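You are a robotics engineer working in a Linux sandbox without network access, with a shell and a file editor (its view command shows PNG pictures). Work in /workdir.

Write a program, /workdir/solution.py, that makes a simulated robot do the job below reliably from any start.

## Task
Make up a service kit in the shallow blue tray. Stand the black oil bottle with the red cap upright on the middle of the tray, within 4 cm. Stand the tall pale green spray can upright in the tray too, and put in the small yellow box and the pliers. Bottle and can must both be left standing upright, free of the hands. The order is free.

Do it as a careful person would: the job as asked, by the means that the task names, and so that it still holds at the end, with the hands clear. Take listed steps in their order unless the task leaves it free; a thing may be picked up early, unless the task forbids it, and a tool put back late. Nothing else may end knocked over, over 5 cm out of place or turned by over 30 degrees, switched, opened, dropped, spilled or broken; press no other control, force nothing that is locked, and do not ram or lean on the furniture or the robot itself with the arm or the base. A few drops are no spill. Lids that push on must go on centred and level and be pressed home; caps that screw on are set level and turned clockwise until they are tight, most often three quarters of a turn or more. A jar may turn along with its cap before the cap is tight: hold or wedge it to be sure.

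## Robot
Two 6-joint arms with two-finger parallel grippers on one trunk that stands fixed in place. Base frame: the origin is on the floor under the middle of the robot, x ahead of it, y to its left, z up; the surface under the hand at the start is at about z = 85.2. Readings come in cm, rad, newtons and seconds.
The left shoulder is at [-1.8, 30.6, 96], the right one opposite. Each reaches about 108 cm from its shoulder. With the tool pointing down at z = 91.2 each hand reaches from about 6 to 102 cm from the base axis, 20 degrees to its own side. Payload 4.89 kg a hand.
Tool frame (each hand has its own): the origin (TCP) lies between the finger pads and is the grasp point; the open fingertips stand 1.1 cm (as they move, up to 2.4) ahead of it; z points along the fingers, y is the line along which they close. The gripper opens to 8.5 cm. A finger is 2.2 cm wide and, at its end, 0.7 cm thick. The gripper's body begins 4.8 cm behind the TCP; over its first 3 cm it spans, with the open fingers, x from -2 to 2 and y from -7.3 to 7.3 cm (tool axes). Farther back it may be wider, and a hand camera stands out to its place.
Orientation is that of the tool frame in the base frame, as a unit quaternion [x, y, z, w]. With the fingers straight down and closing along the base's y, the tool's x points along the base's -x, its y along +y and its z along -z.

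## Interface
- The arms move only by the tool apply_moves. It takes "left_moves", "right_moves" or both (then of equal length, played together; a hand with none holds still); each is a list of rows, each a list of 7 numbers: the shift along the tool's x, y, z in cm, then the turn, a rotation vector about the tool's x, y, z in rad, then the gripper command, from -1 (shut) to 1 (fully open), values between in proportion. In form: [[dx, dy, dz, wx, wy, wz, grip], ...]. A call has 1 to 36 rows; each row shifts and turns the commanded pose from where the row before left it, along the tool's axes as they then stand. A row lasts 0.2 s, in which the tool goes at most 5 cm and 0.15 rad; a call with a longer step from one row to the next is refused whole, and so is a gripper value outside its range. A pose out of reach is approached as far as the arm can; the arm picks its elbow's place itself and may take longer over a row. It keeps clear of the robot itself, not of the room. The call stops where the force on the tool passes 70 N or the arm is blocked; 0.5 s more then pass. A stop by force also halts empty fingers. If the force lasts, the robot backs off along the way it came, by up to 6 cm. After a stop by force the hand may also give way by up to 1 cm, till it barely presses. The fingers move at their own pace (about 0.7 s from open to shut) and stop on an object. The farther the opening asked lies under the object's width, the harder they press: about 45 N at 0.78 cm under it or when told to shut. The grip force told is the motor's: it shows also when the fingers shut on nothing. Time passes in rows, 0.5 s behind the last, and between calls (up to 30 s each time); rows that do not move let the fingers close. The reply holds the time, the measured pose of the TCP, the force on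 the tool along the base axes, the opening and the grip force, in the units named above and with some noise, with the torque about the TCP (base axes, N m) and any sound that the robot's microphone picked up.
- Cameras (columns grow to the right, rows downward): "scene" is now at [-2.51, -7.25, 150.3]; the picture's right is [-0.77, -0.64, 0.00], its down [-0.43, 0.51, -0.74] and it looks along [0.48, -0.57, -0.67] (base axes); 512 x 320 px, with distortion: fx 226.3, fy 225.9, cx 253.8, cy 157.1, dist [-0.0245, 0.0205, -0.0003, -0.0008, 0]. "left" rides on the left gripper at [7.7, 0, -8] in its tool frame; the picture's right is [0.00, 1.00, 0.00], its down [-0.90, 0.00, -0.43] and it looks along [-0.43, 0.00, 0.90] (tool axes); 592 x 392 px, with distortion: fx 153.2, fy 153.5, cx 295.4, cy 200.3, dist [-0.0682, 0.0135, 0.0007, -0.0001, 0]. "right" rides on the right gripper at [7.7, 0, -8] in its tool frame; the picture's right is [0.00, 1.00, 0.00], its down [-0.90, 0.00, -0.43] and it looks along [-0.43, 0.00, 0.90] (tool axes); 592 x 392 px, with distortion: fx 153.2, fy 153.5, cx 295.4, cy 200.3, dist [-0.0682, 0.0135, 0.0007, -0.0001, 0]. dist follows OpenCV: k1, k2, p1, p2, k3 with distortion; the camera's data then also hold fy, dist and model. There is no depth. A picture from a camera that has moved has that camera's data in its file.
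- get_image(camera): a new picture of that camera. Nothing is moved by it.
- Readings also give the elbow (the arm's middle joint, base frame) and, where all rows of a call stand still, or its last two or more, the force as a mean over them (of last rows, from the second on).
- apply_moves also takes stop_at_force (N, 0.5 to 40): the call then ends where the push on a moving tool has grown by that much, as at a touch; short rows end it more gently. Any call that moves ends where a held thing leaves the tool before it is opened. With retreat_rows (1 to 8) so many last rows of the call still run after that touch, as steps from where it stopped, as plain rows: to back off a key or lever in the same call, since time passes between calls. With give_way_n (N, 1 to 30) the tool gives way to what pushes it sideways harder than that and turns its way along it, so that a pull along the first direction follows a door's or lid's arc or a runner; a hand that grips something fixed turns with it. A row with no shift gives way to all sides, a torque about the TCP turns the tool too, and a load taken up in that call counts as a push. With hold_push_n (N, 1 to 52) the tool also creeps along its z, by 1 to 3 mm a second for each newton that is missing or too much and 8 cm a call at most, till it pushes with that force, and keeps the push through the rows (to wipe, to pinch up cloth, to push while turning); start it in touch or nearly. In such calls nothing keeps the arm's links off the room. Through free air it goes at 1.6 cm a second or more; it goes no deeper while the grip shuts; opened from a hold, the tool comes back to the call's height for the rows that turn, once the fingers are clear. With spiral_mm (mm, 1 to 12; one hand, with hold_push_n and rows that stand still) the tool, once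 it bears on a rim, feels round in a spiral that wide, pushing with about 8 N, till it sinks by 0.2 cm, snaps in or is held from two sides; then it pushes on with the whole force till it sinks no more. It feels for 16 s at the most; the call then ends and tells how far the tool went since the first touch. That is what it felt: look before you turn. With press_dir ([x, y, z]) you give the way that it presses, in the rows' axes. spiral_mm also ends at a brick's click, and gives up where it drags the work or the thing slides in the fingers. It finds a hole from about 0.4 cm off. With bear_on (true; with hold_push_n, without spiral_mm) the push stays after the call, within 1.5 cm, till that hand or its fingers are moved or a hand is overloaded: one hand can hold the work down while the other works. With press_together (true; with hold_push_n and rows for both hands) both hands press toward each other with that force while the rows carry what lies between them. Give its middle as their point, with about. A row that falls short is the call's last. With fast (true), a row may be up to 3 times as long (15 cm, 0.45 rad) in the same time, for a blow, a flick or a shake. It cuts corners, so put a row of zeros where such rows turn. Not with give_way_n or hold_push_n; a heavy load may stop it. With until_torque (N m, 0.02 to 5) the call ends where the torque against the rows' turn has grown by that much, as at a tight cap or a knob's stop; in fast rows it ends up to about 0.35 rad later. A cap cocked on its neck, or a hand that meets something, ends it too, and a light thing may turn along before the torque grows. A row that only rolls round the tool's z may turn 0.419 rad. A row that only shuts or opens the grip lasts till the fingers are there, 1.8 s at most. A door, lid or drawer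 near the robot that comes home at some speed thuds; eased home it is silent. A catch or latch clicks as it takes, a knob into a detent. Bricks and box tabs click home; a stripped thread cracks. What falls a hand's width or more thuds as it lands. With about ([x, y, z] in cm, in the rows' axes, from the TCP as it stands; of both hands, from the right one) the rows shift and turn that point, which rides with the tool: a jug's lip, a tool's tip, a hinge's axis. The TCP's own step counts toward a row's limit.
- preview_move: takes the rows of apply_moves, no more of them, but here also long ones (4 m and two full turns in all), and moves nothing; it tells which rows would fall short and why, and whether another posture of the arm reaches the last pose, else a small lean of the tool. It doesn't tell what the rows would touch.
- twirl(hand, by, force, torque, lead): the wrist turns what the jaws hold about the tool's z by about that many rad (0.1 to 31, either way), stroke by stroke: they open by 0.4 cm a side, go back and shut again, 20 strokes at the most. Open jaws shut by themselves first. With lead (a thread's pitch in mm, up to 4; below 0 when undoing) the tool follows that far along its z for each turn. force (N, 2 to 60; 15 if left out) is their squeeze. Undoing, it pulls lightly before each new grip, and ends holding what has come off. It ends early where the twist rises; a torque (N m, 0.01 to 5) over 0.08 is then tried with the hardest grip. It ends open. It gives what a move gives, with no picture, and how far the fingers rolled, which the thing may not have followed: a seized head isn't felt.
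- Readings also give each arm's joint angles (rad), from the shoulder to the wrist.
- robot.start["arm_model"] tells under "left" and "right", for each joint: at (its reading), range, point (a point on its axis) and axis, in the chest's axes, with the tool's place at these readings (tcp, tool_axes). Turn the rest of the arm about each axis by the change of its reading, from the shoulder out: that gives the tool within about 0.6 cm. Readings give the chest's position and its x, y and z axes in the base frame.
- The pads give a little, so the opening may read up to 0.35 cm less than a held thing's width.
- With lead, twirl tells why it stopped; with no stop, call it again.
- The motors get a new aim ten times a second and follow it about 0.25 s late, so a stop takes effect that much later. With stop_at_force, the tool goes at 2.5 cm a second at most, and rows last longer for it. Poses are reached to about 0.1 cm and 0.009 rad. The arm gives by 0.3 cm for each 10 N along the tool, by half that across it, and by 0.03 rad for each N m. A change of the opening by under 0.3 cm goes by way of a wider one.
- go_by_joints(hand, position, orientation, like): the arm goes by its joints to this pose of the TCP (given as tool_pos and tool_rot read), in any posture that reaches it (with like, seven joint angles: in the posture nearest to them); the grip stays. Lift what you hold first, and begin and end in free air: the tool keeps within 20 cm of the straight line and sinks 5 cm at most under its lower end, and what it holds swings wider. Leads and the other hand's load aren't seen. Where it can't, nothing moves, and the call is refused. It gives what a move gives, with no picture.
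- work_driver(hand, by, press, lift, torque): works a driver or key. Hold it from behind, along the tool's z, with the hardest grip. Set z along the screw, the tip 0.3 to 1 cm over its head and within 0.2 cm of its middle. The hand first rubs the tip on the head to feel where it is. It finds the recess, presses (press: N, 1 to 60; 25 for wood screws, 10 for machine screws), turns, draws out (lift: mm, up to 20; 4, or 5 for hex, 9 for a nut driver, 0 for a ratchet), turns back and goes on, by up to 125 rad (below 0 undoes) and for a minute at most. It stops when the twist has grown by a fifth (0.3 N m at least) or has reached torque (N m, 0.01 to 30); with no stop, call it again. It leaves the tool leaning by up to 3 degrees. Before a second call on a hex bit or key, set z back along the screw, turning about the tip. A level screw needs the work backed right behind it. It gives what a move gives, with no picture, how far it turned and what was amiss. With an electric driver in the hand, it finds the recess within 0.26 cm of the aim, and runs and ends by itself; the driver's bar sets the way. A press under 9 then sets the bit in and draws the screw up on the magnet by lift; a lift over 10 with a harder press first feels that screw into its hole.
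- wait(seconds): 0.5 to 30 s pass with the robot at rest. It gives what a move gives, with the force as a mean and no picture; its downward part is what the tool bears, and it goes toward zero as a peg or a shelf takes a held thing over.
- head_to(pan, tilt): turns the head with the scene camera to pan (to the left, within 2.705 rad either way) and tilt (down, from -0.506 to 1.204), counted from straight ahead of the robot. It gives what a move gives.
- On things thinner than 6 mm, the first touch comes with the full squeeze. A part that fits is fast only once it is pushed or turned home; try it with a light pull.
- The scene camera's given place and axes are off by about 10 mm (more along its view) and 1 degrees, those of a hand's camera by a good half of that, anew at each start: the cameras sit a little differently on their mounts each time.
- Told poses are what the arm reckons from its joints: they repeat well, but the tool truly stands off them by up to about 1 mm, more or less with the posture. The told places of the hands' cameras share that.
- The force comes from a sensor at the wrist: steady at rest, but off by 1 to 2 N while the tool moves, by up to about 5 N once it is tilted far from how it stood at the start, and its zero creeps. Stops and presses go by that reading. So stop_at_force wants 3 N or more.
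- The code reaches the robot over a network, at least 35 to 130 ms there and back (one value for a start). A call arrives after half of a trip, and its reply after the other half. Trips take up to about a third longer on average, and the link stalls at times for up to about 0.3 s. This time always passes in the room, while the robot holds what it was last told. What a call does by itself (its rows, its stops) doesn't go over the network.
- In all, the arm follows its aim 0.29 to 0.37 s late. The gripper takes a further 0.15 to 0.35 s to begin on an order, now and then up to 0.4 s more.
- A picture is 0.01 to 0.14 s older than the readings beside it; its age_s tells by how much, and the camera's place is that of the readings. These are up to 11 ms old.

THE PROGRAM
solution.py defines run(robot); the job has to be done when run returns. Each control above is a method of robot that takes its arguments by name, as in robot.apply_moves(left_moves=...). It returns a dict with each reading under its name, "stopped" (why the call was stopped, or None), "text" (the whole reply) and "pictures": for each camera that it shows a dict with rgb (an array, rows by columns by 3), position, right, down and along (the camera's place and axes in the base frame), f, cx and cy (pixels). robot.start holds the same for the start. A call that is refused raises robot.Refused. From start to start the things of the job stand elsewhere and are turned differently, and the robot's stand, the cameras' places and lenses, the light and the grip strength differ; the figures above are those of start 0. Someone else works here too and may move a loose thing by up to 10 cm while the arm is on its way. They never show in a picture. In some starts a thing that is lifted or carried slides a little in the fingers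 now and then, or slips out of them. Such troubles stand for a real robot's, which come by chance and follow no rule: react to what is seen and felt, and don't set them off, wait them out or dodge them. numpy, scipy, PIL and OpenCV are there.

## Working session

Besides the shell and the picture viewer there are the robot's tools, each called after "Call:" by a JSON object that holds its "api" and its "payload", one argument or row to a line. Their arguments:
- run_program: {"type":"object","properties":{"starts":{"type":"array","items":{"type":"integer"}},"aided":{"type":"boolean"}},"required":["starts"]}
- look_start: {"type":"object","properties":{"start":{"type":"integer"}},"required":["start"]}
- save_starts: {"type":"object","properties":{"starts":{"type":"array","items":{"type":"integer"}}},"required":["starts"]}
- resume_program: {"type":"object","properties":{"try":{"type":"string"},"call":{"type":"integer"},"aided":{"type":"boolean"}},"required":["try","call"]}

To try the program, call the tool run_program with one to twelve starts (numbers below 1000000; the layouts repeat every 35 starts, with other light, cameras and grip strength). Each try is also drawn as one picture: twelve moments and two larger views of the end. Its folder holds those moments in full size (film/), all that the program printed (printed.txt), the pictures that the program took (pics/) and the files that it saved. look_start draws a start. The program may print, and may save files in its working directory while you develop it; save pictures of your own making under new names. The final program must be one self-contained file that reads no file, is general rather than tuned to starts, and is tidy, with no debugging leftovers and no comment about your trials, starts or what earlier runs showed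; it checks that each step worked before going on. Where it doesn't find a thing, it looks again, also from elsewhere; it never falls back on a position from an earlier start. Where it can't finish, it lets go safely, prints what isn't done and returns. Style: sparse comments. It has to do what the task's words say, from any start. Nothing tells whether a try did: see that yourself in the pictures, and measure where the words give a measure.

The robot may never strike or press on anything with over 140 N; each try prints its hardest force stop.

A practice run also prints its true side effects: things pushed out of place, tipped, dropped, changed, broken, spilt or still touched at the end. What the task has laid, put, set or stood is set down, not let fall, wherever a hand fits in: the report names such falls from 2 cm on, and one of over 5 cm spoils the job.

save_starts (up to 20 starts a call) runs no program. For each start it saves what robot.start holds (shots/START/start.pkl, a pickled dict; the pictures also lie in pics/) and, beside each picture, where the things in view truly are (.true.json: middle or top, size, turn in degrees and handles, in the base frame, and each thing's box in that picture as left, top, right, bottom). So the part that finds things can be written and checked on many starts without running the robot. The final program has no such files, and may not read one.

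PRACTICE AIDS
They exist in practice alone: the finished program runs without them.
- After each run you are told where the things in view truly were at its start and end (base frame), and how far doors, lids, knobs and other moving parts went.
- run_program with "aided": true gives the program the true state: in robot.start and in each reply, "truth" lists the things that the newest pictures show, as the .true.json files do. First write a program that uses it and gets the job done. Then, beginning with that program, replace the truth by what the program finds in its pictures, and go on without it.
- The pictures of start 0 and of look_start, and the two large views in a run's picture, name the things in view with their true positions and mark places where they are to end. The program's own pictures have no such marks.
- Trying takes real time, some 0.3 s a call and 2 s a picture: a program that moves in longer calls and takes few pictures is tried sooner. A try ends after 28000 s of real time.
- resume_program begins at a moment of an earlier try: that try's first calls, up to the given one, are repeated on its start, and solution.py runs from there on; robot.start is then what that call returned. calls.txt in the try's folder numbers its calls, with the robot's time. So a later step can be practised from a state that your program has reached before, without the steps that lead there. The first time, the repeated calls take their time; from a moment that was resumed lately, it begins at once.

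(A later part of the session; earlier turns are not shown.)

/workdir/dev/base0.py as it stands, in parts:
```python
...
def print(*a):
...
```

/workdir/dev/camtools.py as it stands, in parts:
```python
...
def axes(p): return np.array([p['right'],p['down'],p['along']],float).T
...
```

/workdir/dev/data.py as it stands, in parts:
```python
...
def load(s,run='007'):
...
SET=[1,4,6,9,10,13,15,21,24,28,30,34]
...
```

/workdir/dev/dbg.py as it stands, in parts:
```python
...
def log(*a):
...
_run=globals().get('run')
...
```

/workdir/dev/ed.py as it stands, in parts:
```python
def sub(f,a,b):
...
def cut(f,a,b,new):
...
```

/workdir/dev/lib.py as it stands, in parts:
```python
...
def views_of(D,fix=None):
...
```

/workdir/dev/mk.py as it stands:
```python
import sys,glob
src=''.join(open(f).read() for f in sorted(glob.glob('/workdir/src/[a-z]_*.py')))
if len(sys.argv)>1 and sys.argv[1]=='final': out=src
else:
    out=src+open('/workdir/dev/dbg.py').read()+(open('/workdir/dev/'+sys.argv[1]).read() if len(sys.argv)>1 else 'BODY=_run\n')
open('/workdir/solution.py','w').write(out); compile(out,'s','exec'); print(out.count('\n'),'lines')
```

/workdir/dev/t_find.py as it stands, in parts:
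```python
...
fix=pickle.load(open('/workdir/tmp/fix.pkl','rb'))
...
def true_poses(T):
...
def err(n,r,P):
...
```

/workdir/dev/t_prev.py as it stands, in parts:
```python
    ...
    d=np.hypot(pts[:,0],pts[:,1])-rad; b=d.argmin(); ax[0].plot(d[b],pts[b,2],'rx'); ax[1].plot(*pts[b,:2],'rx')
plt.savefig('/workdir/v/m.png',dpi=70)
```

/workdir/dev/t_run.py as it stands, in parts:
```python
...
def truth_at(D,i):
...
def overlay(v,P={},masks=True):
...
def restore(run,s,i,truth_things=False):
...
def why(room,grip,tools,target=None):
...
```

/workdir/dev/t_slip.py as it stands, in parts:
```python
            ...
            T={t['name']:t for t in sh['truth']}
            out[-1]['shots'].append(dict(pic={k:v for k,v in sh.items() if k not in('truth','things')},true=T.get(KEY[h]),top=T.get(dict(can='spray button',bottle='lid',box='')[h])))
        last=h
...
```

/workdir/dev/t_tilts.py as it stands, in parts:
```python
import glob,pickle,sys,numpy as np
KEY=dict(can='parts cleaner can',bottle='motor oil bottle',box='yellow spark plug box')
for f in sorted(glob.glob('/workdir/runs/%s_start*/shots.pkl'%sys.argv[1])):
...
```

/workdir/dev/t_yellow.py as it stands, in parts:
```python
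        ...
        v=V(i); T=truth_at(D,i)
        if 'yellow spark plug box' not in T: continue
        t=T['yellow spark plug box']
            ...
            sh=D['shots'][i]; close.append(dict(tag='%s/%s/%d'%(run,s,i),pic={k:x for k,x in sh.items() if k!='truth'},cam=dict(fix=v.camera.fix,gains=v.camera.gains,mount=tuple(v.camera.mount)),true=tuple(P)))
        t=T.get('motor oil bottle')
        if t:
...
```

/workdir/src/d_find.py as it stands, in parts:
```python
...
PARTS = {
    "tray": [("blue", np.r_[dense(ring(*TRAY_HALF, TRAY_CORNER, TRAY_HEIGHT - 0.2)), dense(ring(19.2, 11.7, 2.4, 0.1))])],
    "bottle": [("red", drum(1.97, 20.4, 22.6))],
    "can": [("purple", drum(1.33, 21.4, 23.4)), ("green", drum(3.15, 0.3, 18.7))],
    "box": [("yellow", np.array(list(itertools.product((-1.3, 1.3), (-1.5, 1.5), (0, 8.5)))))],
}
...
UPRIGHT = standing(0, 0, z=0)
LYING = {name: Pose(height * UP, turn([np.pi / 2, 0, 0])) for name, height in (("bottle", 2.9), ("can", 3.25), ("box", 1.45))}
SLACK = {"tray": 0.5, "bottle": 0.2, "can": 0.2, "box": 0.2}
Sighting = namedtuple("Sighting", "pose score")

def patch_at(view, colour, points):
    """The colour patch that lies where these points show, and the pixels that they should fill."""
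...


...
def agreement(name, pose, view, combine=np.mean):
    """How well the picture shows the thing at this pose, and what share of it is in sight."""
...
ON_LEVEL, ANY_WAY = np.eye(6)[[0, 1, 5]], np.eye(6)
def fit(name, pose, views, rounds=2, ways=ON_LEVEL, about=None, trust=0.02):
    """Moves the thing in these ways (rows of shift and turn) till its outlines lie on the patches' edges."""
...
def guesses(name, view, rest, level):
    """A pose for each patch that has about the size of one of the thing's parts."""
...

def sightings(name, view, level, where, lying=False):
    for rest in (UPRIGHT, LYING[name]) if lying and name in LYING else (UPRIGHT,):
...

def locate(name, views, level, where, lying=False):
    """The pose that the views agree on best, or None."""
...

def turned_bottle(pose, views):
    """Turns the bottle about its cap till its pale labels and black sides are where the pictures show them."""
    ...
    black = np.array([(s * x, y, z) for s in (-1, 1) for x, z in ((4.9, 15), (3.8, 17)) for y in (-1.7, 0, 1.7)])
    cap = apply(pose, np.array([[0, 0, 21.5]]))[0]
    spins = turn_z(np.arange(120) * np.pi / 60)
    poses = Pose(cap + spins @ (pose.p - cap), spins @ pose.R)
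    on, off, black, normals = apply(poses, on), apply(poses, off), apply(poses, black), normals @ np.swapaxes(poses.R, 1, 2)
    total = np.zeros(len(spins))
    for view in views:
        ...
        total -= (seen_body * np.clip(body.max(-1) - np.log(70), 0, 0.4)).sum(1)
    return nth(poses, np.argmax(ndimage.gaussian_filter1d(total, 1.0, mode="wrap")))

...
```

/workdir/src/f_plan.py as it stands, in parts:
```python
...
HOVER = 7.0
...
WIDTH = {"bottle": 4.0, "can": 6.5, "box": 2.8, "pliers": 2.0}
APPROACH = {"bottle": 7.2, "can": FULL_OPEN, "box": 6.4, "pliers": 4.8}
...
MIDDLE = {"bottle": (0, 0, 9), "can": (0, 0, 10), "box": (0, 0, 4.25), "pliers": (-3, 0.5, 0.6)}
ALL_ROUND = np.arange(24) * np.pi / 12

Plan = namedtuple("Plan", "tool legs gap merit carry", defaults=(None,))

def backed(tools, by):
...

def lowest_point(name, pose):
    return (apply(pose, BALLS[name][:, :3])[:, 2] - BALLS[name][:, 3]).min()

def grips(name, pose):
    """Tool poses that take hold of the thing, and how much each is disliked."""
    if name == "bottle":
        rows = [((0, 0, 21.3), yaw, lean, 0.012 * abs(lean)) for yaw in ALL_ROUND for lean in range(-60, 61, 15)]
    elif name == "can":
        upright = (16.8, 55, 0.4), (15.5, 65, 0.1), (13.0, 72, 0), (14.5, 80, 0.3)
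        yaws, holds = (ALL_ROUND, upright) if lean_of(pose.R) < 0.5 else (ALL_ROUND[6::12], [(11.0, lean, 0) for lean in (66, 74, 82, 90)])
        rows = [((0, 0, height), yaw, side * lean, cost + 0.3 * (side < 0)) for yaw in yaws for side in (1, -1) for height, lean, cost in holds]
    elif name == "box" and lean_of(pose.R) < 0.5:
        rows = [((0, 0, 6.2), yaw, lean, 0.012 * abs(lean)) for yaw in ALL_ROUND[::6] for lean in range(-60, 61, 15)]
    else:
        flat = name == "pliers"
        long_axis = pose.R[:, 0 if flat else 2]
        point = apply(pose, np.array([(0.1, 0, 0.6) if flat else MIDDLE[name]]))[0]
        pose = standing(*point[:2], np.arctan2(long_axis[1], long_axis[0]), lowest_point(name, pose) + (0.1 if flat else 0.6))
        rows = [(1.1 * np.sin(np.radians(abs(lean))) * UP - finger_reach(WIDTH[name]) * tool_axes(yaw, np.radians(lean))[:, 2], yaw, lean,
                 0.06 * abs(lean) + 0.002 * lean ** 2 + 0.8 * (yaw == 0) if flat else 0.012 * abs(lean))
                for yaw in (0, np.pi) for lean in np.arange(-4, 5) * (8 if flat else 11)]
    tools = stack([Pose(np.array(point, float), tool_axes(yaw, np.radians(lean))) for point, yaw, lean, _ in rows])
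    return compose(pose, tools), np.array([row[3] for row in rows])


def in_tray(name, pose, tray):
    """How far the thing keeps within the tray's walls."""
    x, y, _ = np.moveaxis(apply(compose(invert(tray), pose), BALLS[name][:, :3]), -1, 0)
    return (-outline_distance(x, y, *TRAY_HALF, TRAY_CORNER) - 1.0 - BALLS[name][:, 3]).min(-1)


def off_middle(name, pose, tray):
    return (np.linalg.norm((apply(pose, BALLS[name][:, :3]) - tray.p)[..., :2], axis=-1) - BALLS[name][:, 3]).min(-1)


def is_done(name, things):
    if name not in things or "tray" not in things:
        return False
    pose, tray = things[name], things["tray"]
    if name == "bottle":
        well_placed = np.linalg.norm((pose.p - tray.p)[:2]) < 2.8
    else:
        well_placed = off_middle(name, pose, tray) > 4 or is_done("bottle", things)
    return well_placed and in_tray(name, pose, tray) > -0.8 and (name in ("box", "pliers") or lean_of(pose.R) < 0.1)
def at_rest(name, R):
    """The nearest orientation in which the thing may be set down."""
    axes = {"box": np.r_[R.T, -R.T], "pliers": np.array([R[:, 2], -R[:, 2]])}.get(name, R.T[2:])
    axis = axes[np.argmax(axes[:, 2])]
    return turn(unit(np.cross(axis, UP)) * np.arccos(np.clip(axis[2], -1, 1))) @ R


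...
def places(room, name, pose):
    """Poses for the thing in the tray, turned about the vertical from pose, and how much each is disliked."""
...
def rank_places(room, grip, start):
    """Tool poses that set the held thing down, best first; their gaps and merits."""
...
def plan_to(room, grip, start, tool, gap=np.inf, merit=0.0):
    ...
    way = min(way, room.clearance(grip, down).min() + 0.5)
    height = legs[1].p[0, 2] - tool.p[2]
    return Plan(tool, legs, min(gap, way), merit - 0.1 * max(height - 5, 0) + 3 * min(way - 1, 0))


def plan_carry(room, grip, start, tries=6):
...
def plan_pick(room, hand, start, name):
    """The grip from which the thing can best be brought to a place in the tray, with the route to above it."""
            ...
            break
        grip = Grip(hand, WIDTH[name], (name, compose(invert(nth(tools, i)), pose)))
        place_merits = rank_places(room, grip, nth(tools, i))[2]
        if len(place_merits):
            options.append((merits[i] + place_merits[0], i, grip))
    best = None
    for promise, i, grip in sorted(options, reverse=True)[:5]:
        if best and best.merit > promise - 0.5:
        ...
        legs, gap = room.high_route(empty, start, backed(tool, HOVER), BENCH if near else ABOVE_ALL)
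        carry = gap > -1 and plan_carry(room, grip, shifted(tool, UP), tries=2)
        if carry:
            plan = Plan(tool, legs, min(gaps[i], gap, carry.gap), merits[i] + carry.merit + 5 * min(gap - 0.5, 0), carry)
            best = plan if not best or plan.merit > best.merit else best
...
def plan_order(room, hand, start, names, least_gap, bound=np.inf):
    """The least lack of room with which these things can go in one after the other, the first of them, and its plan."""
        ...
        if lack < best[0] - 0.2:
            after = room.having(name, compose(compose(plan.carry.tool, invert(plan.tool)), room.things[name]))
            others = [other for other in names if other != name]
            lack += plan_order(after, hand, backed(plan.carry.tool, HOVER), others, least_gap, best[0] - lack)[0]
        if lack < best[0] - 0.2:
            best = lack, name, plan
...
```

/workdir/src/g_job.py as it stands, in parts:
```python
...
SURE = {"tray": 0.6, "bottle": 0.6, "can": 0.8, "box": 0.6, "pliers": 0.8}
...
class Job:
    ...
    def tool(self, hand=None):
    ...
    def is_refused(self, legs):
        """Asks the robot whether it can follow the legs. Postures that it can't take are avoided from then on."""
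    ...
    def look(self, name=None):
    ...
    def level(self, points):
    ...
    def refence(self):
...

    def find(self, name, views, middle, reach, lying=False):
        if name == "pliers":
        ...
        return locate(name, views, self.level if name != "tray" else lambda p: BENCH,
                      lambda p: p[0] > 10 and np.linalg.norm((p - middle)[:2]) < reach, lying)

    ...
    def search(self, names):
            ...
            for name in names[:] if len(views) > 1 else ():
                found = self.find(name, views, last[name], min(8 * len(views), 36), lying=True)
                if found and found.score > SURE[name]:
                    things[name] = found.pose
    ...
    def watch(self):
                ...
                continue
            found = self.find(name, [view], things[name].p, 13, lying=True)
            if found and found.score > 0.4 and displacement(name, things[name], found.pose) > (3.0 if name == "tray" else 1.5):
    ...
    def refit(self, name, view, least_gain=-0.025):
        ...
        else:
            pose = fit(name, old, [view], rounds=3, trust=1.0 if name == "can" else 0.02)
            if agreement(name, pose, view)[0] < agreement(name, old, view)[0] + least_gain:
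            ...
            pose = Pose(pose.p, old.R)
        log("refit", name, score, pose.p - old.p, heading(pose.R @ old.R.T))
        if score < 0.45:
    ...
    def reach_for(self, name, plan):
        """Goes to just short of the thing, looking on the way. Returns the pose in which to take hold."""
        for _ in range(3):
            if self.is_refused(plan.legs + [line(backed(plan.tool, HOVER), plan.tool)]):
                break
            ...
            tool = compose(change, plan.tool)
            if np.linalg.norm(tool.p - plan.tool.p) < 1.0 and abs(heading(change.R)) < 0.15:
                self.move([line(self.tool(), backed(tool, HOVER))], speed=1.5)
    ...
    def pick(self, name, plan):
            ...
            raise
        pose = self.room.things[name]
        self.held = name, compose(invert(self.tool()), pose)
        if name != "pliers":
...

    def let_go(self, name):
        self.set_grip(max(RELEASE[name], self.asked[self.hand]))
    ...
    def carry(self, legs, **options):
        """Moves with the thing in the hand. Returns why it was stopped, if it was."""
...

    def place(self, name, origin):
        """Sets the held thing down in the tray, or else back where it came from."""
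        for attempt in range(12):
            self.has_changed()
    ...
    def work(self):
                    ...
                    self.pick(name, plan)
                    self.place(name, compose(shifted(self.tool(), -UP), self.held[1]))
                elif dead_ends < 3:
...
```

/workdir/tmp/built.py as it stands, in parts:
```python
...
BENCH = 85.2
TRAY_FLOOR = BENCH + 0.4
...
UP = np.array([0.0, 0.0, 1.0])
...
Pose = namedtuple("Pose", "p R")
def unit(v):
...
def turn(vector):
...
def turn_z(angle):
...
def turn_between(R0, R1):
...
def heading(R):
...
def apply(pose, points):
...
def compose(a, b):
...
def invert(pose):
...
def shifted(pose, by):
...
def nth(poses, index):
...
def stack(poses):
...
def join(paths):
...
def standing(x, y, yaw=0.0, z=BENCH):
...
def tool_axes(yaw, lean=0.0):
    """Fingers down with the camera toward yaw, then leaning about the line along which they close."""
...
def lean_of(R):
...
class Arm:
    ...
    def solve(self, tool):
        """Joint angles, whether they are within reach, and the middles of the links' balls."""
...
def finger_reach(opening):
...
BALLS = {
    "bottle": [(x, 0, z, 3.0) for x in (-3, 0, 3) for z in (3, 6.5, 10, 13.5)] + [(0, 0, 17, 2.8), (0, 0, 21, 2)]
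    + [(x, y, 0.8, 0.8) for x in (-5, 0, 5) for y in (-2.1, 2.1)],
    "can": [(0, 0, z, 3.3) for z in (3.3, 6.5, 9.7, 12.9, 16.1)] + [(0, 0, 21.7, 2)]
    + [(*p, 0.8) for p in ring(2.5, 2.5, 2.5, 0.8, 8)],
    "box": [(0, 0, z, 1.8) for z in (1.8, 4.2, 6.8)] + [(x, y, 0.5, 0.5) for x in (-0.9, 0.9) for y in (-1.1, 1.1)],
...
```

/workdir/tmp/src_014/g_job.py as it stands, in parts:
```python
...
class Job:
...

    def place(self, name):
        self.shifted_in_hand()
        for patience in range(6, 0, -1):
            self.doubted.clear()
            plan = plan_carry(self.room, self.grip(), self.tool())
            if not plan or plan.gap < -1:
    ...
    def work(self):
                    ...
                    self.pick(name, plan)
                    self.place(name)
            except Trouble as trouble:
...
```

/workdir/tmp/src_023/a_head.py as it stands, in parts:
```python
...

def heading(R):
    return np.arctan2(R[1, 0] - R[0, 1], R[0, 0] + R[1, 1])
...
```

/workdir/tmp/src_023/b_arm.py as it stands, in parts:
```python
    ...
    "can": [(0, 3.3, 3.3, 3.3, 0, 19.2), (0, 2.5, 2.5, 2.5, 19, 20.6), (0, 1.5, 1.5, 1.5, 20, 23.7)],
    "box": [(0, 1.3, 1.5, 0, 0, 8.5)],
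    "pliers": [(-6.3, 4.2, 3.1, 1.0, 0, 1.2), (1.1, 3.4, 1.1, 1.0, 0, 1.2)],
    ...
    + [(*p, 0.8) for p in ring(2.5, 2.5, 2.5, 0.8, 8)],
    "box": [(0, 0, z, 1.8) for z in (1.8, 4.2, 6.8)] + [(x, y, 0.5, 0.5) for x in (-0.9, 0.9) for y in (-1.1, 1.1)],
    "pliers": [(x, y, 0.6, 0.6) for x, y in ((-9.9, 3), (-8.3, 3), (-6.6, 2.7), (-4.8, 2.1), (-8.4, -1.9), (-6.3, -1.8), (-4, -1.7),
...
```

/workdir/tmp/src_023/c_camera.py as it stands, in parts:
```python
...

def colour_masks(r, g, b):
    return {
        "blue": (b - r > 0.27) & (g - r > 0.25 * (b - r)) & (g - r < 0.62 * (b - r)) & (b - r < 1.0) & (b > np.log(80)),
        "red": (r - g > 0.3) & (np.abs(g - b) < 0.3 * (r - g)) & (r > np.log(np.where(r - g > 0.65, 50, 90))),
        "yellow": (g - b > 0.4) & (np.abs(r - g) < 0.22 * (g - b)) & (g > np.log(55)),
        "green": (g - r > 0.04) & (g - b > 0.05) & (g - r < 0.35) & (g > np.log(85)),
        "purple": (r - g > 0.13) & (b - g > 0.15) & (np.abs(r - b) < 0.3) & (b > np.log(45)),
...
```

```bash
cd /workdir/dev && cat > e2.py <<'EOF'
from ed import *
sub('src/c_camera.py','''        "yellow": (g - b > 0.4) & (np.abs(r - g) < 0.22 * (g - b)) & (g > np.log(55)),
''','''        "yellow": (g - b > 0.4) & (np.abs(r - g) < 0.22 * (g - b)) & (g > np.log(55)) | glaring_yellow,
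''')
sub('src/c_camera.py','''def colour_masks(r, g, b):
''','''def colour_masks(r, g, b):
    glaring_yellow = (g - b > np.where(g > np.log(255), 0.14, 0.25)) & (np.abs(r - g + 0.02) < 0.04) & (g > np.log(190))
''')
sub('src/d_find.py','(-1.3, 1.3), (-1.5, 1.5), (0, 8.5)','(-1.4, 1.4), (-1.4, 1.4), (0, 8.5)')
sub('src/d_find.py','("box", 1.45)','("box", 1.4)')
sub('src/b_arm.py','"box": [(0, 1.3, 1.5, 0, 0, 8.5)]','"box": [(0, 1.5, 1.5, 0, 0, 8.5)]')
sub('src/b_arm.py','for x in (-0.9, 0.9) for y in (-1.1, 1.1)]','for x in (-0.9, 0.9) for y in (-0.9, 0.9)]')
EOF
python e2.py; sed -n 20,40p t_find.py; cat data.py; cat > t_findbox.py <<'EOF'
from t_find import *
E=[]
for s in SET:
    D=load(s); cam,V,T,mid=views_of(D,fix[s]); P=true_poses(T)
    print(s,*[err('box',S.locate('box',V,level,lambda p:np.linalg.norm((p-mid)[:2])<60,ly),P) for ly in (False,True)])
EOF
time python t_findbox.py
```

```text
    t=time.time(); r=S.locate_pliers(V,level,mid,45); out.append(err('pliers',r,P)+' %.1fs'%(time.time()-t))
    print(s,' | '.join(out),flush=True)
import pickle,glob,numpy as np
def load(s,run='007'):
    return pickle.load(open(f'/workdir/runs/{run}_start{s}/shots.pkl','rb'))
SET=[1,4,6,9,10,13,15,21,24,28,30,34]
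def truth(D):
    T={t['name']:t for t in D['start']['truth']}
    for s in D['shots']:
        for t in s['truth'] or []: T[t['name']]=t
    return T
1 box 0.21   4° s2.77 box 0.21   4° s2.77
4 box 0.01   3° s3.42 box 0.01   3° s3.42
6 box 0.25  13° s1.46 box 0.25  13° s1.46
9 box 0.29  35° s2.72 box 0.29  35° s2.72
10 box 0.28  -2° s4.96 box 0.28  -2° s4.96
13 box 0.03  -1° s3.92 box 0.03  -1° s3.92
15 box 0.18   3° s3.48 box 0.18   3° s3.48
21 box 0.17  -3° s4.05 box 0.17  -3° s4.05
24 box 0.15   2° s4.78 box 0.15   2° s4.78
28 box 0.13   2° s2.76 box 0.13   2° s2.76
30 box 0.17   9° s3.01 box 0.17   9° s3.01
34 box 0.16 -19° s2.93 box 0.16 -19° s2.93
real	0m19.647s
user	0m19.668s
sys	0m0.363s
```

```bash
cd /workdir/dev && cat > e3.py <<'EOF'
from ed import *
F='src/d_find.py'
cut(F,'LYING = {name','SLACK =','''FALLEN = {name: [Pose(half * np.sin(tilt) * UP, turn([tilt, 0, 0])) for tilt in tilts]
          for name, half, tilts in (("bottle", 2.9, (1.57, 1.42, 1.25)), ("can", 3.25, (1.57, 1.4)), ("box", 1.4, (1.57,)))}
CAP = np.array([0, 0, 21.5])
''')
sub(F,'''def patch_at(''','''def is_upright(pose):
    return lean_of(pose.R) < 0.5


def lowest_point(name, pose):
    return (apply(pose, BALLS[name][:, :3])[..., 2] - BALLS[name][:, 3]).min(-1)


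def main_spot(name, pose):
    """The middle of the thing's largest coloured part."""
    return apply(pose, PARTS[name][-1][1]).mean(0)


def patch_at(''')
cut(F,'def sightings(','def turned_bottle','''def sightings(name, view, level, where, fallen):
    for rest in [UPRIGHT] + (FALLEN.get(name, []) if fallen else []):
        for pose in guesses(name, view, rest, level):
            if where(main_spot(name, pose)):
                pose = fit(name, pose, [view], rounds=3)
                score, share = agreement(name, pose, view)
                if score > 0.4 and share > 0.3 and where(main_spot(name, pose)):
                    yield pose


def locate(name, views, level, where, fallen=False):
    """The pose that the views agree on best, or None."""
    found = [pose for view in views for pose in sightings(name, view, level, where, fallen)]
    if not found:
        return None
    table = np.array([[agreement(name, pose, view) for view in views] for pose in found])
    best = np.argmax(((table[..., 0] ** 2 - 0.1) * table[..., 1]).sum(1))
    backers = [view for view, (score, share) in zip(views, table[best]) if score > 0.3 and share > 0.2]
    pose = fit(name, found[best], backers, ways=ON_LEVEL if is_upright(found[best]) or len(backers) < 2 else ANY_WAY)
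    scores = np.array([agreement(name, pose, view) for view in views])
    return Sighting(turned_bottle(pose, views) if name == "bottle" else pose, (scores[:, 0] * scores[:, 1]).sum())


''')
cut(F,'    cap = apply(pose, np.array([[0, 0, 21.5]]))[0]','    on, off, black, normals = apply','''    cap, tilts = pose.p + pose.R @ CAP, np.eye(3)[None]
    if cap[2] < BENCH + 19:
        tilts = np.array([turn([tilt, 0, 0]) @ turn_z(roll) for tilt in np.arange(0.45, 1.8, 0.07) for roll in np.arange(4) * np.pi / 2])
        tilts = tilts[np.argsort(np.abs(lowest_point("bottle", Pose(cap - tilts @ CAP, tilts)) - BENCH - 1.5))[:16]]
    R = (turn_z(np.arange(120) * np.pi / 60) @ tilts[:, None]).reshape(-1, 3, 3)
    poses = Pose(cap - R @ CAP, R)
''')
sub(F,'total = np.zeros(len(spins))','total = np.zeros(len(R))')
sub(F,'''    return nth(poses, np.argmax(ndimage.gaussian_filter1d(total, 1.0, mode="wrap")))''',
'''    log("labels", total.max() / len(views), np.sort(total.reshape(-1, 120).max(0))[[-1, -10, -20]])
    return nth(poses, np.argmax(ndimage.gaussian_filter1d(total.reshape(-1, 120), 1.0, mode="wrap")))''')

F='src/f_plan.py'
cut(F,'def lowest_point(','def in_tray(','''def grips(name, pose):
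    """Tool poses that take hold of the thing, and how much each is disliked."""
    level_yaws = ALL_ROUND[::12] + np.arctan2(pose.R[2, 1], pose.R[2, 0])
    if name == "bottle":
        yaws, leans = (ALL_ROUND, range(-60, 61, 15)) if is_upright(pose) else (level_yaws, (45, 60, 75, 90, 105))
        rows = [((0, 0, 21.3), yaw, side * lean, 0.012 * lean) for yaw in yaws for side in (1, -1) for lean in leans if lean >= 0 > -lean - side]
    elif name == "can":
        upright = (16.8, 55, 0.4), (15.5, 65, 0.1), (13.0, 72, 0), (14.5, 80, 0.3)
        yaws, holds = (ALL_ROUND, upright) if is_upright(pose) else (level_yaws, [(11.0, lean, 0) for lean in (66, 74, 82, 90)])
        rows = [((0, 0, height), yaw, side * lean, cost + 0.3 * (side < 0)) for yaw in yaws for side in (1, -1) for height, lean, cost in holds]
    elif name == "box" and is_upright(pose):
        rows = [((0, 0, 6.2), yaw, lean, 0.012 * abs(lean)) for yaw in ALL_ROUND[::6] for lean in range(-60, 61, 15)]
    else:
        flat = name == "pliers"
        long_axis = pose.R[:, 0 if flat else 2]
        point = pose.p + pose.R @ ((0.1, 0, 0.6) if flat else MIDDLE[name])
        pose = standing(*point[:2], np.arctan2(long_axis[1], long_axis[0]), max(point[2] - (0.5 if flat else 0.8), BENCH + 0.1))
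        rows = [(1.1 * np.sin(np.radians(abs(lean))) * UP - finger_reach(WIDTH[name]) * tool_axes(yaw, np.radians(lean))[:, 2], yaw, lean,
                 0.06 * abs(lean) + 0.002 * lean ** 2 + 0.8 * (yaw == 0) if flat else 0.012 * abs(lean))
                for yaw in (0, np.pi) for lean in np.arange(-4, 5) * (8 if flat else 11)]
    tools = compose(pose, stack([Pose(np.array(point, float), tool_axes(yaw, np.radians(lean))) for point, yaw, lean, _ in rows]))
    if name == "bottle":
        tools.p[:, 2] = np.maximum(tools.p[:, 2], TRAY_FLOOR + 2.6)
    return tools, np.array([row[3] for row in rows])


def lift(name, pose, tool):
    """The path that takes the gripped thing off the bench, and the thing's pose in the hand after it.
    A fallen bottle is swung up about its foot, its cap turning between the fingers."""
    if name != "bottle" or is_upright(pose):
        return line(tool, shifted(tool, UP)), compose(invert(tool), pose)
    share, upright, cap = np.linspace(0, 1, 18)[:, None], at_rest(name, pose.R), pose.p + pose.R @ CAP
    caps = pose.p + turn(share * turn_between(pose.R, upright)) @ (cap - pose.p)
    caps += share ** 4 * max(BENCH + TRAY_HEIGHT + 1.2 - pose.p[2], 1) * UP
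    turns = turn(share * unit(np.cross(UP, tool.R[:, 2])) * np.arccos(-np.clip(tool.R[2, 2], -1, 1)))
    path = Pose(caps + turns @ (tool.p - cap), turns @ tool.R)
    return path, compose(invert(nth(path, -1)), Pose(caps[-1] - CAP, upright))


''')
sub(F,'''        yaws, leans = (ALL_ROUND, range(-60, 61, 15)) if is_upright(pose) else (level_yaws, (45, 60, 75, 90, 105))
        rows = [((0, 0, 21.3), yaw, side * lean, 0.012 * lean) for yaw in yaws for side in (1, -1) for lean in leans if lean >= 0 > -lean - side]
''','''        yaws, most = (ALL_ROUND, 60) if is_upright(pose) else (level_yaws, 105)
        rows = [((0, 0, 21.3), yaw, lean, 0.012 * abs(lean)) for yaw in yaws for lean in range(-most, most + 1, 15)]
''')
sub(F,'Plan = namedtuple("Plan", "tool legs gap merit carry", defaults=(None,))','''# tool: where the hand takes hold or lets go; outcome: the tool's and the thing's poses once that is in its place
Plan = namedtuple("Plan", "tool legs gap merit outcome")''')
sub(F,'''    return Plan(tool, legs, min(gap, way), merit - 0.1 * max(height - 5, 0) + 3 * min(way - 1, 0))
''','''    merit += 3 * min(way - 1, 0) - 0.1 * max(legs[1].p[0, 2] - tool.p[2] - 5, 0)
    return Plan(tool, legs, min(gap, way), merit, (tool, compose(tool, grip.held[1])))
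''')
sub(F,'''    height = legs[1].p[0, 2] - tool.p[2]
''','')
sub(F,'''        grip = Grip(hand, WIDTH[name], (name, compose(invert(nth(tools, i)), pose)))
        place_merits = rank_places(room, grip, nth(tools, i))[2]
        if len(place_merits):
            options.append((merits[i] + place_merits[0], i, grip))
    best = None
    for promise, i, grip in sorted(options, reverse=True)[:5]:''','''        path, in_hand = lift(name, pose, nth(tools, i))
        grip, way = Grip(hand, WIDTH[name], (name, in_hand)), room.having(name, None).clearance(Grip(hand, WIDTH[name]), path)[1:].min()
        place_merits = rank_places(room, grip, nth(path, -1))[2] if way > min(gaps[i], 0.3) - 0.3 else []
        if len(place_merits):
            options.append((merits[i] + place_merits[0], i, grip, nth(path, -1)))
    best = None
    for promise, i, grip, lifted in sorted(options, reverse=True)[:5]:''')
sub(F,'plan_carry(room, grip, shifted(tool, UP), tries=2)','plan_carry(room, grip, lifted, tries=2)')
sub(F,'5 * min(gap - 0.5, 0), carry)','5 * min(gap - 0.5, 0), carry.outcome)')
sub(F,'''            after = room.having(name, compose(compose(plan.carry.tool, invert(plan.tool)), room.things[name]))
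            others = [other for other in names if other != name]
            lack += plan_order(after, hand, backed(plan.carry.tool, HOVER), others, least_gap, best[0] - lack)[0]
''','''            (tool, pose), others = plan.outcome, [other for other in names if other != name]
            lack += plan_order(room.having(name, pose), hand, backed(tool, HOVER), others, least_gap, best[0] - lack)[0]
''')

F='src/g_job.py'
sub(F,'def find(self, name, views, middle, reach, lying=False):','def find(self, name, views, middle, reach, fallen=False):')
sub(F,'< reach, lying)','< reach, fallen)')
sub(F,'''min(8 * len(views), 36), lying=True)
                if found and found.score > SURE[name]:''','''min(10 * len(views), 40), fallen=True)
                if found and found.score > SURE[name] and (len(views) > 2 or name == "pliers" or is_upright(found.pose)):''')
sub(F,'self.find(name, [view], things[name].p, 13, lying=True)','self.find(name, [view], main_spot(name, things[name]), 13, fallen=name != "bottle")')
cut(F,'            pose = fit(name, old, [view], rounds=3, trust=1.0','        log("refit"','''            ways = ON_LEVEL[:2] if name == "bottle" or (name == "can" and is_upright(old)) else ON_LEVEL
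            pose = fit(name, old, [view], rounds=3, ways=ways, trust=1.0 if name == "can" else 0.02)
            if agreement(name, pose, view)[0] < agreement(name, old, view)[0] + least_gain:
                pose = old
            score = agreement(name, pose, view, max)[0]
''')
sub(F,'''        for _ in range(3):
            if self.is_refused(plan.legs +''','''        for attempt in (1, 2, 3):
            if self.is_refused(plan.legs +''')
sub(F,'abs(heading(change.R)) < 0.15:','abs(heading(change.R)) < 0.15 * attempt:')
cut(F,'''        pose = self.room.things[name]
        self.held = name''','    def let_go','''        pose, tool = self.room.things[name], self.tool()
        path, in_hand = lift(name, pose, tool)
        self.held = name, in_hand
        if name != "pliers":
            seen = fit(name, pose, [self.look()], ways=ANY_WAY[:3], trust=0.3)
            self.apparent = shifted(in_hand, (seen.p - pose.p) @ tool.R)
        self.carry([path], speed=0.5 if len(path.p) < 4 else 1.5)

''')
sub(F,'''    def place(self, name, origin):
        """Sets the held thing down in the tray, or else back where it came from."""
''','''    def place(self, name):
        """Sets the held thing down in the tray, or else back where it came from."""
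        origin = compose(self.tool(), self.held[1])
        origin = shifted(origin, (self.level(origin.p) - lowest_point(name, origin)) * UP)
''')
sub(F,'self.place(name, compose(shifted(self.tool(), -UP), self.held[1]))','self.place(name)')
EOF
python e3.py && cd .. && python dev/mk.py && cd dev && cat > t_fallen.py <<'EOF'
from t_run import *
S.log=lambda *a: print('   ',*[np.round(x,2) if not isinstance(x,str) else x for x in a])
run,s,name=sys.argv[1],int(sys.argv[2]),sys.argv[3]; ids=list(map(int,sys.argv[4:]))
j,D,V=restore(run,s,ids[-1]); VV=[V(i) for i in ids]; T=truth_at(D,ids[-1])
for k in ('motor oil bottle','lid') if name=='bottle' else ('parts cleaner can','spray button') if name=='can' else ('yellow spark plug box',): print(k,T[k]['centre'],T[k].get('yaw'),T[k].get('tilt'))
t=time.time(); f=j.find(name,VV,j.room.things['tray'].p,45,True); print(time.time()-t,f.score,'mid',S.apply(f.pose,np.array([[0,0,dict(bottle=11.1,can=10.5,box=4.25)[name]],[0,0,21.5]])).round(1).tolist(),'tilt',np.degrees(S.lean_of(f.pose.R)).round())
j.room.things[name]=f.pose; j.held=None; j.refence(); t=time.time(); p=S.plan_pick(j.room,j.hand,j.tool(),name); print(time.time()-t,p and (p.gap,p.tool.p,p.tool.R[:,2],p.outcome[0].R[:,2]))
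tools,c=S.grips(name,f.pose); e=S.Grip(j.hand,S.APPROACH[name])
for i in range(len(c)):
    T=S.nth(tools,i)
    if T.R[2,2]<-.3:
        path,_=S.lift(name,f.pose,T); print(T.R[:,2].round(2),T.R[:,0].round(1),why(j.room,e,T,name),'|',j.room.clearance(e,S.backed(S.stack([T]),7),name).round(1),j.room.having(name,None).clearance(S.Grip(j.hand,4),path)[1:].min().round(1))
ims=[]
for v in VV:
    im=overlay(v,{name:f.pose},False)
    if name=='bottle': cv2.polylines(im,[np.int32(v.project(S.apply(f.pose,np.array([[-5.5,0,0],[5.5,0,0],[5.5,0,16],[0,0,21],[-5.5,0,16.]]))))],True,(0,255,0))
    ims.append(im)
while len(ims)%2: ims.append(ims[0]*0)
cv2.imwrite('/workdir/v/m.png',np.vstack([np.hstack(ims[k:k+2]) for k in range(0,len(ims),2)]))
EOF
python t_fallen.py 024 127 bottle 60 61 62 63
```

```text
1696 lines
motor oil bottle [32.2, -37.5, 90.5] 84.0 88
lid [21.9, -36.6, 90.9] 84.0 88
    labels 7.93 [31.73  8.31  4.96]
2.0784783363342285 2.568523430592396 mid [[32.1, -38.1, 90.6], [21.8, -36.5, 91.3]] tilt 86.0
0.021177291870117188 None
[-0.32  0.05 -0.95] [ 0.9 -0.1 -0.3] gap 0.3 step 0/1 ball 24 at [ 22. -41.  90.] [('tray', 1.3), ('bottle', 2.0)] q [-0.4 -0.7  2.6  1.5  1.7  2.9] | [3.3] -20.0
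[-0.07  0.01 -1.  ] [ 1.  -0.2 -0.1] gap -3.6 step 0/1 ball 5 at [-25. -23. 118.] [('fence', 5.1), ('bench', 32.7)] q [-0.5 -1.   2.6  1.5  1.6  2.8] | [-3.2] -20.0
[ 0.19 -0.03 -0.98] [ 1.  -0.2  0.2] gap -20.0 step 0/1 ball 0 at [ 18. -35.  96.] [('bottle', 3.9), ('tray', 7.5)] q [-1.1 -1.7  2.6  1.1  1.4  2.2] | [-20.] -20.0
[ 0.43 -0.07 -0.9 ] [ 0.9 -0.1  0.4] gap -20.0 step 0/1 ball 0 at [ 14. -31.  96.] [('bottle', 8.3), ('tray', 10.5)] q [-0.7 -1.8  2.8  1.4  1.4  2.7] | [-20.] -20.0
[ 0.65 -0.1  -0.76] [ 0.7 -0.1  0.7] gap -20.0 step 0/1 ball 0 at [  7. -28.  96.] [('bench', 10.8), ('bottle', 16.2)] q [-0.  -1.9  2.9  1.7  1.6 -3.1] | [-20.] -20.0
[ 0.82 -0.13 -0.56] [ 0.6 -0.1  0.8] gap -20.0 step 0/1 ball 0 at [  0. -29.  96.] [('bench', 10.8), ('bottle', 21.6)] q [ 0.4 -2.4  3.   1.5  2.  -2.8] | [-20.] -20.0
[ 0.93 -0.15 -0.33] [ 0.3 -0.1  0.9] gap -20.0 step 0/1 ball 0 at [ -2. -31.  96.] [('bench', 10.8), ('bottle', 23.7)] q [ 0.6 -3.5  3.   0.6  2.3 -2.8] | [-20.] -20.0
[ 0.93 -0.15 -0.33] [-0.3  0.1 -0.9] gap -20.0 step 0/1 ball 0 at [ -2. -31.  96.] [('bench', 10.8), ('bottle', 23.7)] q [ 0.6 -3.5  3.   0.6  2.3  0.3] | [-20.] -20.0
[ 0.82 -0.13 -0.56] [-0.6  0.1 -0.8] gap -20.0 step 0/1 ball 0 at [  0. -29.  96.] [('bench', 10.8), ('bottle', 21.6)] q [ 0.4 -2.4  3.   1.5  2.   0.3] | [-20.] -20.0
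[ 0.65 -0.1  -0.76] [-0.7  0.1 -0.7] gap -20.0 step 0/1 ball 0 at [  7. -28.  96.] [('bench', 10.8), ('bottle', 16.2)] q [-0.  -1.9  2.9  1.7  1.6  0.1] | [-20.] -20.0
[ 0.43 -0.07 -0.9 ] [-0.9  0.1 -0.4] gap -20.0 step 0/1 ball 0 at [ 14. -31.  96.] [('bottle', 8.3), ('tray', 10.5)] q [-0.7 -1.8  2.8  1.4  1.4 -0.5] | [-20.] -20.0
[ 0.19 -0.03 -0.98] [-1.   0.2 -0.2] gap -20.0 step 0/1 ball 0 at [ 18. -35.  96.] [('bottle', 3.9), ('tray', 7.5)] q [-1.1 -1.7  2.6  1.1  1.4 -0.9] | [-20.] -20.0
[-0.07  0.01 -1.  ] [-1.   0.2  0.1] gap -3.6 step 0/1 ball 5 at [-25. -23. 118.] [('fence', 5.1), ('bench', 32.7)] q [-0.5 -1.   2.6  1.5  1.6 -0.4] | [-3.2] -3.6
[-0.32  0.05 -0.95] [-0.9  0.1  0.3] gap -0.0 step 0/1 ball 55 at [ 17. -36. 103.] [('bottle', 9.9), ('tray', 14.1)] q [-0.4 -0.7  2.6  1.5  1.7 -0.2] | [3.3] 0.9
```

```bash
cd /workdir/dev && cat >> t_fallen.py <<'EOF'
g=[j.room.clearance(e,S.backed(tools,by),name) for by in (0,3.5,7)]+[j.room.swing_gaps(e,j.tool(),S.backed(tools,7))]
print(np.round(g,1)[:,np.min(g[:1],0)>-3])
EOF
python t_fallen.py 024 127 bottle 60 61 62 63 | tail -5; sed -n '1,/^def finger_reach/p' ../src/b_arm.py
```

```text
[-0.32  0.05 -0.95] [-0.9  0.1  0.3] gap -0.0 step 0/1 ball 55 at [ 17. -36. 103.] [('bottle', 9.9), ('tray', 14.1)] q [-0.4 -0.7  2.6  1.5  1.7 -0.2] | [3.3] 0.9
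[[ 0.3 -0. ]
 [ 2.8  2.8]
 [ 3.3  3.3]
 [ 1.8  1.8]]

# ---------------------------------------------------------------- the robot's shape

class Arm:
    """Closed-form kinematics in the elbow-up posture, and the links as balls."""

    UPPER, FORE, SIDE, LINK, TOOL = 42.5, 39.2, 13.4, 10.0, 24.2
    LOW = np.array([-2.85, -1.55, 0.22, -1.05, 0.45, -2.93])
    HIGH = np.array([2.85, 1.85, 2.80, 4.65, 2.70, 2.93])
    RADII = np.repeat([9.3, 8.0, 6.4, 5.6, 5.2], [5, 2, 8, 3, 3])

    def __init__(self, hand, start):
        model = start["arm_model"][hand]
        self.base = np.add(model["point"][0], start["chest position"])
        self.mirror = np.array([1.0, -1.0 if hand == "left" else 1.0, 1.0])

    def shoulder(self, angles):
        return self.base + 13.8 * np.c_[-np.sin(angles), np.cos(angles), 0 * angles] * self.mirror

    def raised(self, tool, rise):
        """The pose that much higher, drawn in toward the shoulder if it would be out of reach."""
        inward = unit((self.base - tool.p + self.TOOL * tool.R[:, 2]) * [1, 1, 0])
        options = Pose(tool.p + rise * (UP + np.outer(np.arange(0, 1.3, 0.1), inward)), np.tile(tool.R, (13, 1, 1)))
        return nth(options, np.argmax(self.solve(options)[0][:, 2] > self.LOW[2] + 0.05))

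    def solve(self, tool):
        """Joint angles, whether they are within reach, and the middles of the links' balls."""
        x, z = tool.R[..., 0] * self.mirror, tool.R[..., 2] * self.mirror
        wrist = (tool.p - self.base) * self.mirror - self.TOOL * z
        radius = np.hypot(wrist[..., 0], wrist[..., 1])
        q1 = np.arctan2(wrist[..., 1], wrist[..., 0]) - np.arcsin(self.SIDE / np.maximum(radius, self.SIDE))
        out = np.stack([np.cos(q1), np.sin(q1), 0 * q1], -1)
        side = np.cross(UP, out)

        def along(angle):
            return np.sin(angle)[..., None] * out + np.cos(angle)[..., None] * UP

        q5 = np.arccos(np.clip((z * side).sum(-1), -1, 1))
        pitch = np.arctan2((z * out).sum(-1), z[..., 2]) % (2 * np.pi) - np.pi / 2
        link = along(pitch)
        far, high = ((wrist - self.LINK * link) * out).sum(-1), (wrist - self.LINK * link)[..., 2]
        bend = (far ** 2 + high ** 2 - self.UPPER ** 2 - self.FORE ** 2) / (2 * self.UPPER * self.FORE)
        q3 = np.arccos(np.clip(bend, -1, 1))
        q2 = np.arctan2(far, high) - np.arctan2(self.FORE * np.sin(q3), self.UPPER + self.FORE * np.cos(q3))
        q6 = np.arctan2((np.cross(-link, x) * z).sum(-1), (-link * x).sum(-1))
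        q = np.stack([q1, q2, q3, q2 + q3 + np.pi / 2 - pitch, q5, q6], -1)
        ok = (radius > self.SIDE + 3) & np.all((q > self.LOW) & (q < self.HIGH), -1)

        upper, fore = self.UPPER * along(q2), self.FORE * along(q2 + q3)
        balls = [13.8 * side + t * upper for t in np.linspace(0, 1, 5)]
        balls += [upper + 0.7 * side, upper + 0.7 * side + 0.12 * fore]
        balls += [upper + 0.7 * side + t * fore for t in np.linspace(0.25, 1, 8)]
        balls += [upper + fore + s * side for s in (5.0, 9.5, 13.4)]
        balls += [wrist - 5 * link, wrist, wrist - 2 * z]
        return q, ok, self.base + np.stack(balls, -2) * self.mirror


def finger_reach(opening):
```

```bash
cd /workdir/dev && cat > t_dbg.py <<'EOF'
exec(open('t_fallen.py').read().split('tools,c=')[0])
tools,c=S.grips(name,f.pose); e=S.Grip(j.hand,S.APPROACH[name]); room=j.room; arm=room.arms[j.hand]; start=j.tool()
gaps=np.min([room.clearance(e,S.backed(tools,by),name) for by in (0,3.5,7)]+[room.swing_gaps(e,start,S.backed(tools,7))+.5],0)
m=S.worth(gaps)-c-0.04*S.effort(arm,start,tools)-S.strain(arm,tools)
for i in np.argsort(-m)[:3]:
    path,ih=S.lift(name,f.pose,S.nth(tools,i)); print(i,gaps[i],m[i],path.p[[0,5,10,-1]].round(1).tolist(),path.R[-1].round(2).tolist(),ih.p.round(1))
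    g=S.Grip(j.hand,4,(name,ih)); r=S.rank_places(room,g,S.nth(path,-1)); print(len(r[1]),r[1][:5])
    pc=S.plan_carry(room,g,S.nth(path,-1),2); print(pc and pc.gap, room.high_route(e,start,S.backed(S.nth(tools,i),7),S.ABOVE_ALL)[1])
EOF
python t_dbg.py 024 127 bottle 60 61 62 63 | tail -7
```

```text
None 2.75
29 -0.030055048033116094 -2.843425383456041 [[22.0, -36.5, 91.3], [24.7, -36.9, 100.4], [30.9, -37.9, 107.5], [43.2, -39.8, 112.4]] [[-0.99, 0.16, -0.0], [0.16, 0.99, 0.0], [0.0, -0.0, -1.0]] [ 0.2  0.  21.6]
0 []
None 2.7083745376623067
28 -3.5895579016239525 -20.862974208438484 [[22.0, -36.5, 91.3], [24.7, -36.9, 100.3], [30.9, -37.9, 107.5], [43.2, -39.8, 112.3]] [[-0.99, 0.16, -0.0], [0.16, 0.99, 0.0], [0.0, -0.0, -1.0]] [ 0.2  0.  21.5]
0 []
None 2.5698170207623994
```

```bash
cd /workdir/dev && cat >> t_dbg.py <<'EOF'
r=room.having(name,None); P,cs=S.places(r,name,S.compose(S.nth(path,-1),ih)); print(len(cs), ih.R.round(2)); T=S.compose(P,S.invert(ih)); print(T.p[:2],T.R[0].round(2),arm.solve(T)[1].sum(), r.swing_gaps(g,S.nth(path,-1),T)[:5])
EOF
python t_dbg.py 024 127 bottle 60 61 62 63 | tail -8; grep -n 'def places' -A22 ../src/f_plan.py | tail -12
```

```text
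None 2.5698170207623994
120 [[-0.  1.  0.]
 [ 1.  0.  0.]
 [-0.  0. -1.]]
[[ 34.13839883 -53.23042184 107.10000002]
 [ 34.12949419 -53.17897629 107.10000002]] [[-1.   -0.04 -0.  ]
 [-0.04  1.   -0.  ]
 [ 0.    0.   -1.  ]] 110 [-1.17018222 -1.16203709 -1.15749921 -1.15689308 -1.16028192]
116-    across = rest[:, np.argmin(np.abs(rest[2]) + [0, 0.1, 0.2])]
117-    R = np.tile(turn_z(ALL_ROUND + heading(tray.R) - np.arctan2(across[1], across[0])), (len(spots) // 24, 1, 1)) @ rest
118-    p = spots - (R @ MIDDLE[name]) * [1, 1, 0]
119-    p[:, 2] = TRAY_FLOOR - lowest_point(name, Pose(np.zeros(3), rest))
120-    poses = Pose(p, R)
121-    keep = in_tray(name, poses, tray) > 0.9
122-    if name != "bottle":
123-        aside = off_middle(name, poses, tray)
124-        keep &= (aside > 7.5) | is_done("bottle", room.things)
125-        costs = costs + 0.25 * np.clip(10 - aside, 0, None)
126-    return nth(poses, keep), costs[keep]
127-
```

```bash
cd /workdir/dev && cat > e4.py <<'EOF'
from ed import *
F='src/f_plan.py'
cut(F,'    share, upright, cap = np.linspace','    path = Pose(caps','''    share, upright, cap = np.linspace(0, 1, 18)[:, None], at_rest(name, pose.R), pose.p + pose.R @ CAP
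    swing = turn_between(pose.R, upright)
    caps = pose.p + turn(share * swing) @ (cap - pose.p) + share ** 4 * max(BENCH + TRAY_HEIGHT + 1.2 - pose.p[2], 1) * UP
    turns = turn(share * (upright_turn(-tool.R[:, 2]) + 0.6 * unit(swing)))
''')
sub(F,'''    share, upright, cap = np.linspace(0, 1, 18)[:, None], at_rest(name, pose.R), pose.p + pose.R @ CAP
    swing = turn_between(pose.R, upright)
''','''    share, swing, cap = np.linspace(0, 1, 18)[:, None], upright_turn(pose.R[:, 2]), pose.p + pose.R @ CAP
''')
sub(F,'Pose(caps[-1] - CAP, upright))','Pose(caps[-1] - CAP, at_rest(name, pose.R)))')
sub(F,'''    axis = axes[np.argmax(axes[:, 2])]
    return turn(unit(np.cross(axis, UP)) * np.arccos(np.clip(axis[2], -1, 1))) @ R
''','''    return turn(upright_turn(axes[np.argmax(axes[:, 2])])) @ R
''')
sub('src/a_head.py','''def heading(R):''','''def upright_turn(axis):
    return unit(np.cross(axis, UP)) * np.arccos(np.clip(axis[2], -1, 1))


def heading(R):''')
EOF
python e4.py; python t_dbg.py 024 127 bottle 60 61 62 63 | head -12
```

```text
motor oil bottle [32.2, -37.5, 90.5] 84.0 88
lid [21.9, -36.6, 90.9] 84.0 88
    labels 7.93 [31.73  8.31  4.96]
1.086284875869751 2.568523430592396 mid [[32.1, -38.1, 90.6], [21.8, -36.5, 91.3]] tilt 86.0
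0.12325453758239746 (np.float64(-0.030055048033116094), array([ 22.01149983, -36.49129593,  91.32416286]), array([-0.32247786,  0.05107548, -0.94519803]), array([-0.26229541, -0.50002225, -0.82533561]))
0 0.2650478924375297 -1.5750352294173555 [[22.0, -36.5, 91.3], [24.7, -36.9, 100.3], [30.9, -37.9, 107.4], [43.2, -39.8, 112.3]] [[0.82, -0.16, -0.56], [-0.13, -0.99, 0.09], [-0.56, 0.0, -0.83]] [11.9  0.  17.8]
49 [2.98134674 3.63643128 3.00899919 2.27954193 2.01237964]
-20.0 2.75
29 -0.030055048033116094 -2.843425383456041 [[22.0, -36.5, 91.3], [24.7, -36.9, 100.3], [30.9, -37.9, 107.4], [43.2, -39.8, 112.3]] [[-0.82, 0.16, -0.56], [0.13, 0.99, 0.09], [0.56, -0.0, -0.83]] [-11.9   0.   17.8]
53 [2.98134674 3.63643128 3.00899919 2.27954193 2.01237964]
1.0042597722944095 2.7083745376623067
28 -3.5895579016239525 -20.862974208438484 [[22.0, -36.5, 91.3], [24.7, -36.9, 100.3], [30.9, -37.9, 107.4], [43.2, -39.8, 112.2]] [[-0.82, 0.16, -0.56], [0.13, 0.99, 0.09], [0.56, -0.0, -0.83]] [-11.9   0.   17.7]
```

```bash
cd /workdir/dev && cat > x_drop.py <<'EOF'
TARGETS=('bottle',); ONLY=True
_carry=Job.carry
def _c(self,legs,**o):
    name,ih=self.held
    if name in self.todo and len(legs[0].p)>2 and o.get('speed')==2.5:
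        tray=self.room.things['tray']; P=compose(legs[0],ih); mid=P.p+P.R@MIDDLE[name]; x,y,_=((mid-tray.p)@tray.R).T; d=outline_distance(x,y,*TRAY_HALF,TRAY_CORNER)-self.off
        k=np.flatnonzero((d[:-1]>0)&(d[1:]<=0))
        if len(k):
            k=k[0]; t=d[k]/(d[k]-d[k+1]); end=Pose(legs[0].p[k]*(1-t)+t*legs[0].p[k+1],legs[0].R[k]); self.todo.remove(name)
            self.follow([join([nth(legs[0],slice(k+1)),stack([end])])],**o); log('INJECT',name,self.off)
            self.set_grip(8.5); self.robot.wait(seconds=1.5)
            f=self.follow; self.follow=lambda *a,**k: (setattr(self,'follow',f),'left the tool')[1]
            self.asked[self.hand]=0; self.state[self.hand+'_opening']=0
    return _carry(self,legs,**o)
Job.carry=_c
def BODY(robot):
    global ORDER
    rng=np.random.default_rng(int(robot.start['pictures']['right']['rgb'].sum())%9973)
    Job.todo=[TARGETS[rng.integers(len(TARGETS))]]; Job.off=rng.uniform(-2,0.7)
    if ONLY: ORDER=tuple(Job.todo)
    _run(robot)
EOF
cd .. && python dev/mk.py x_drop.py
```

```text
1718 lines
```

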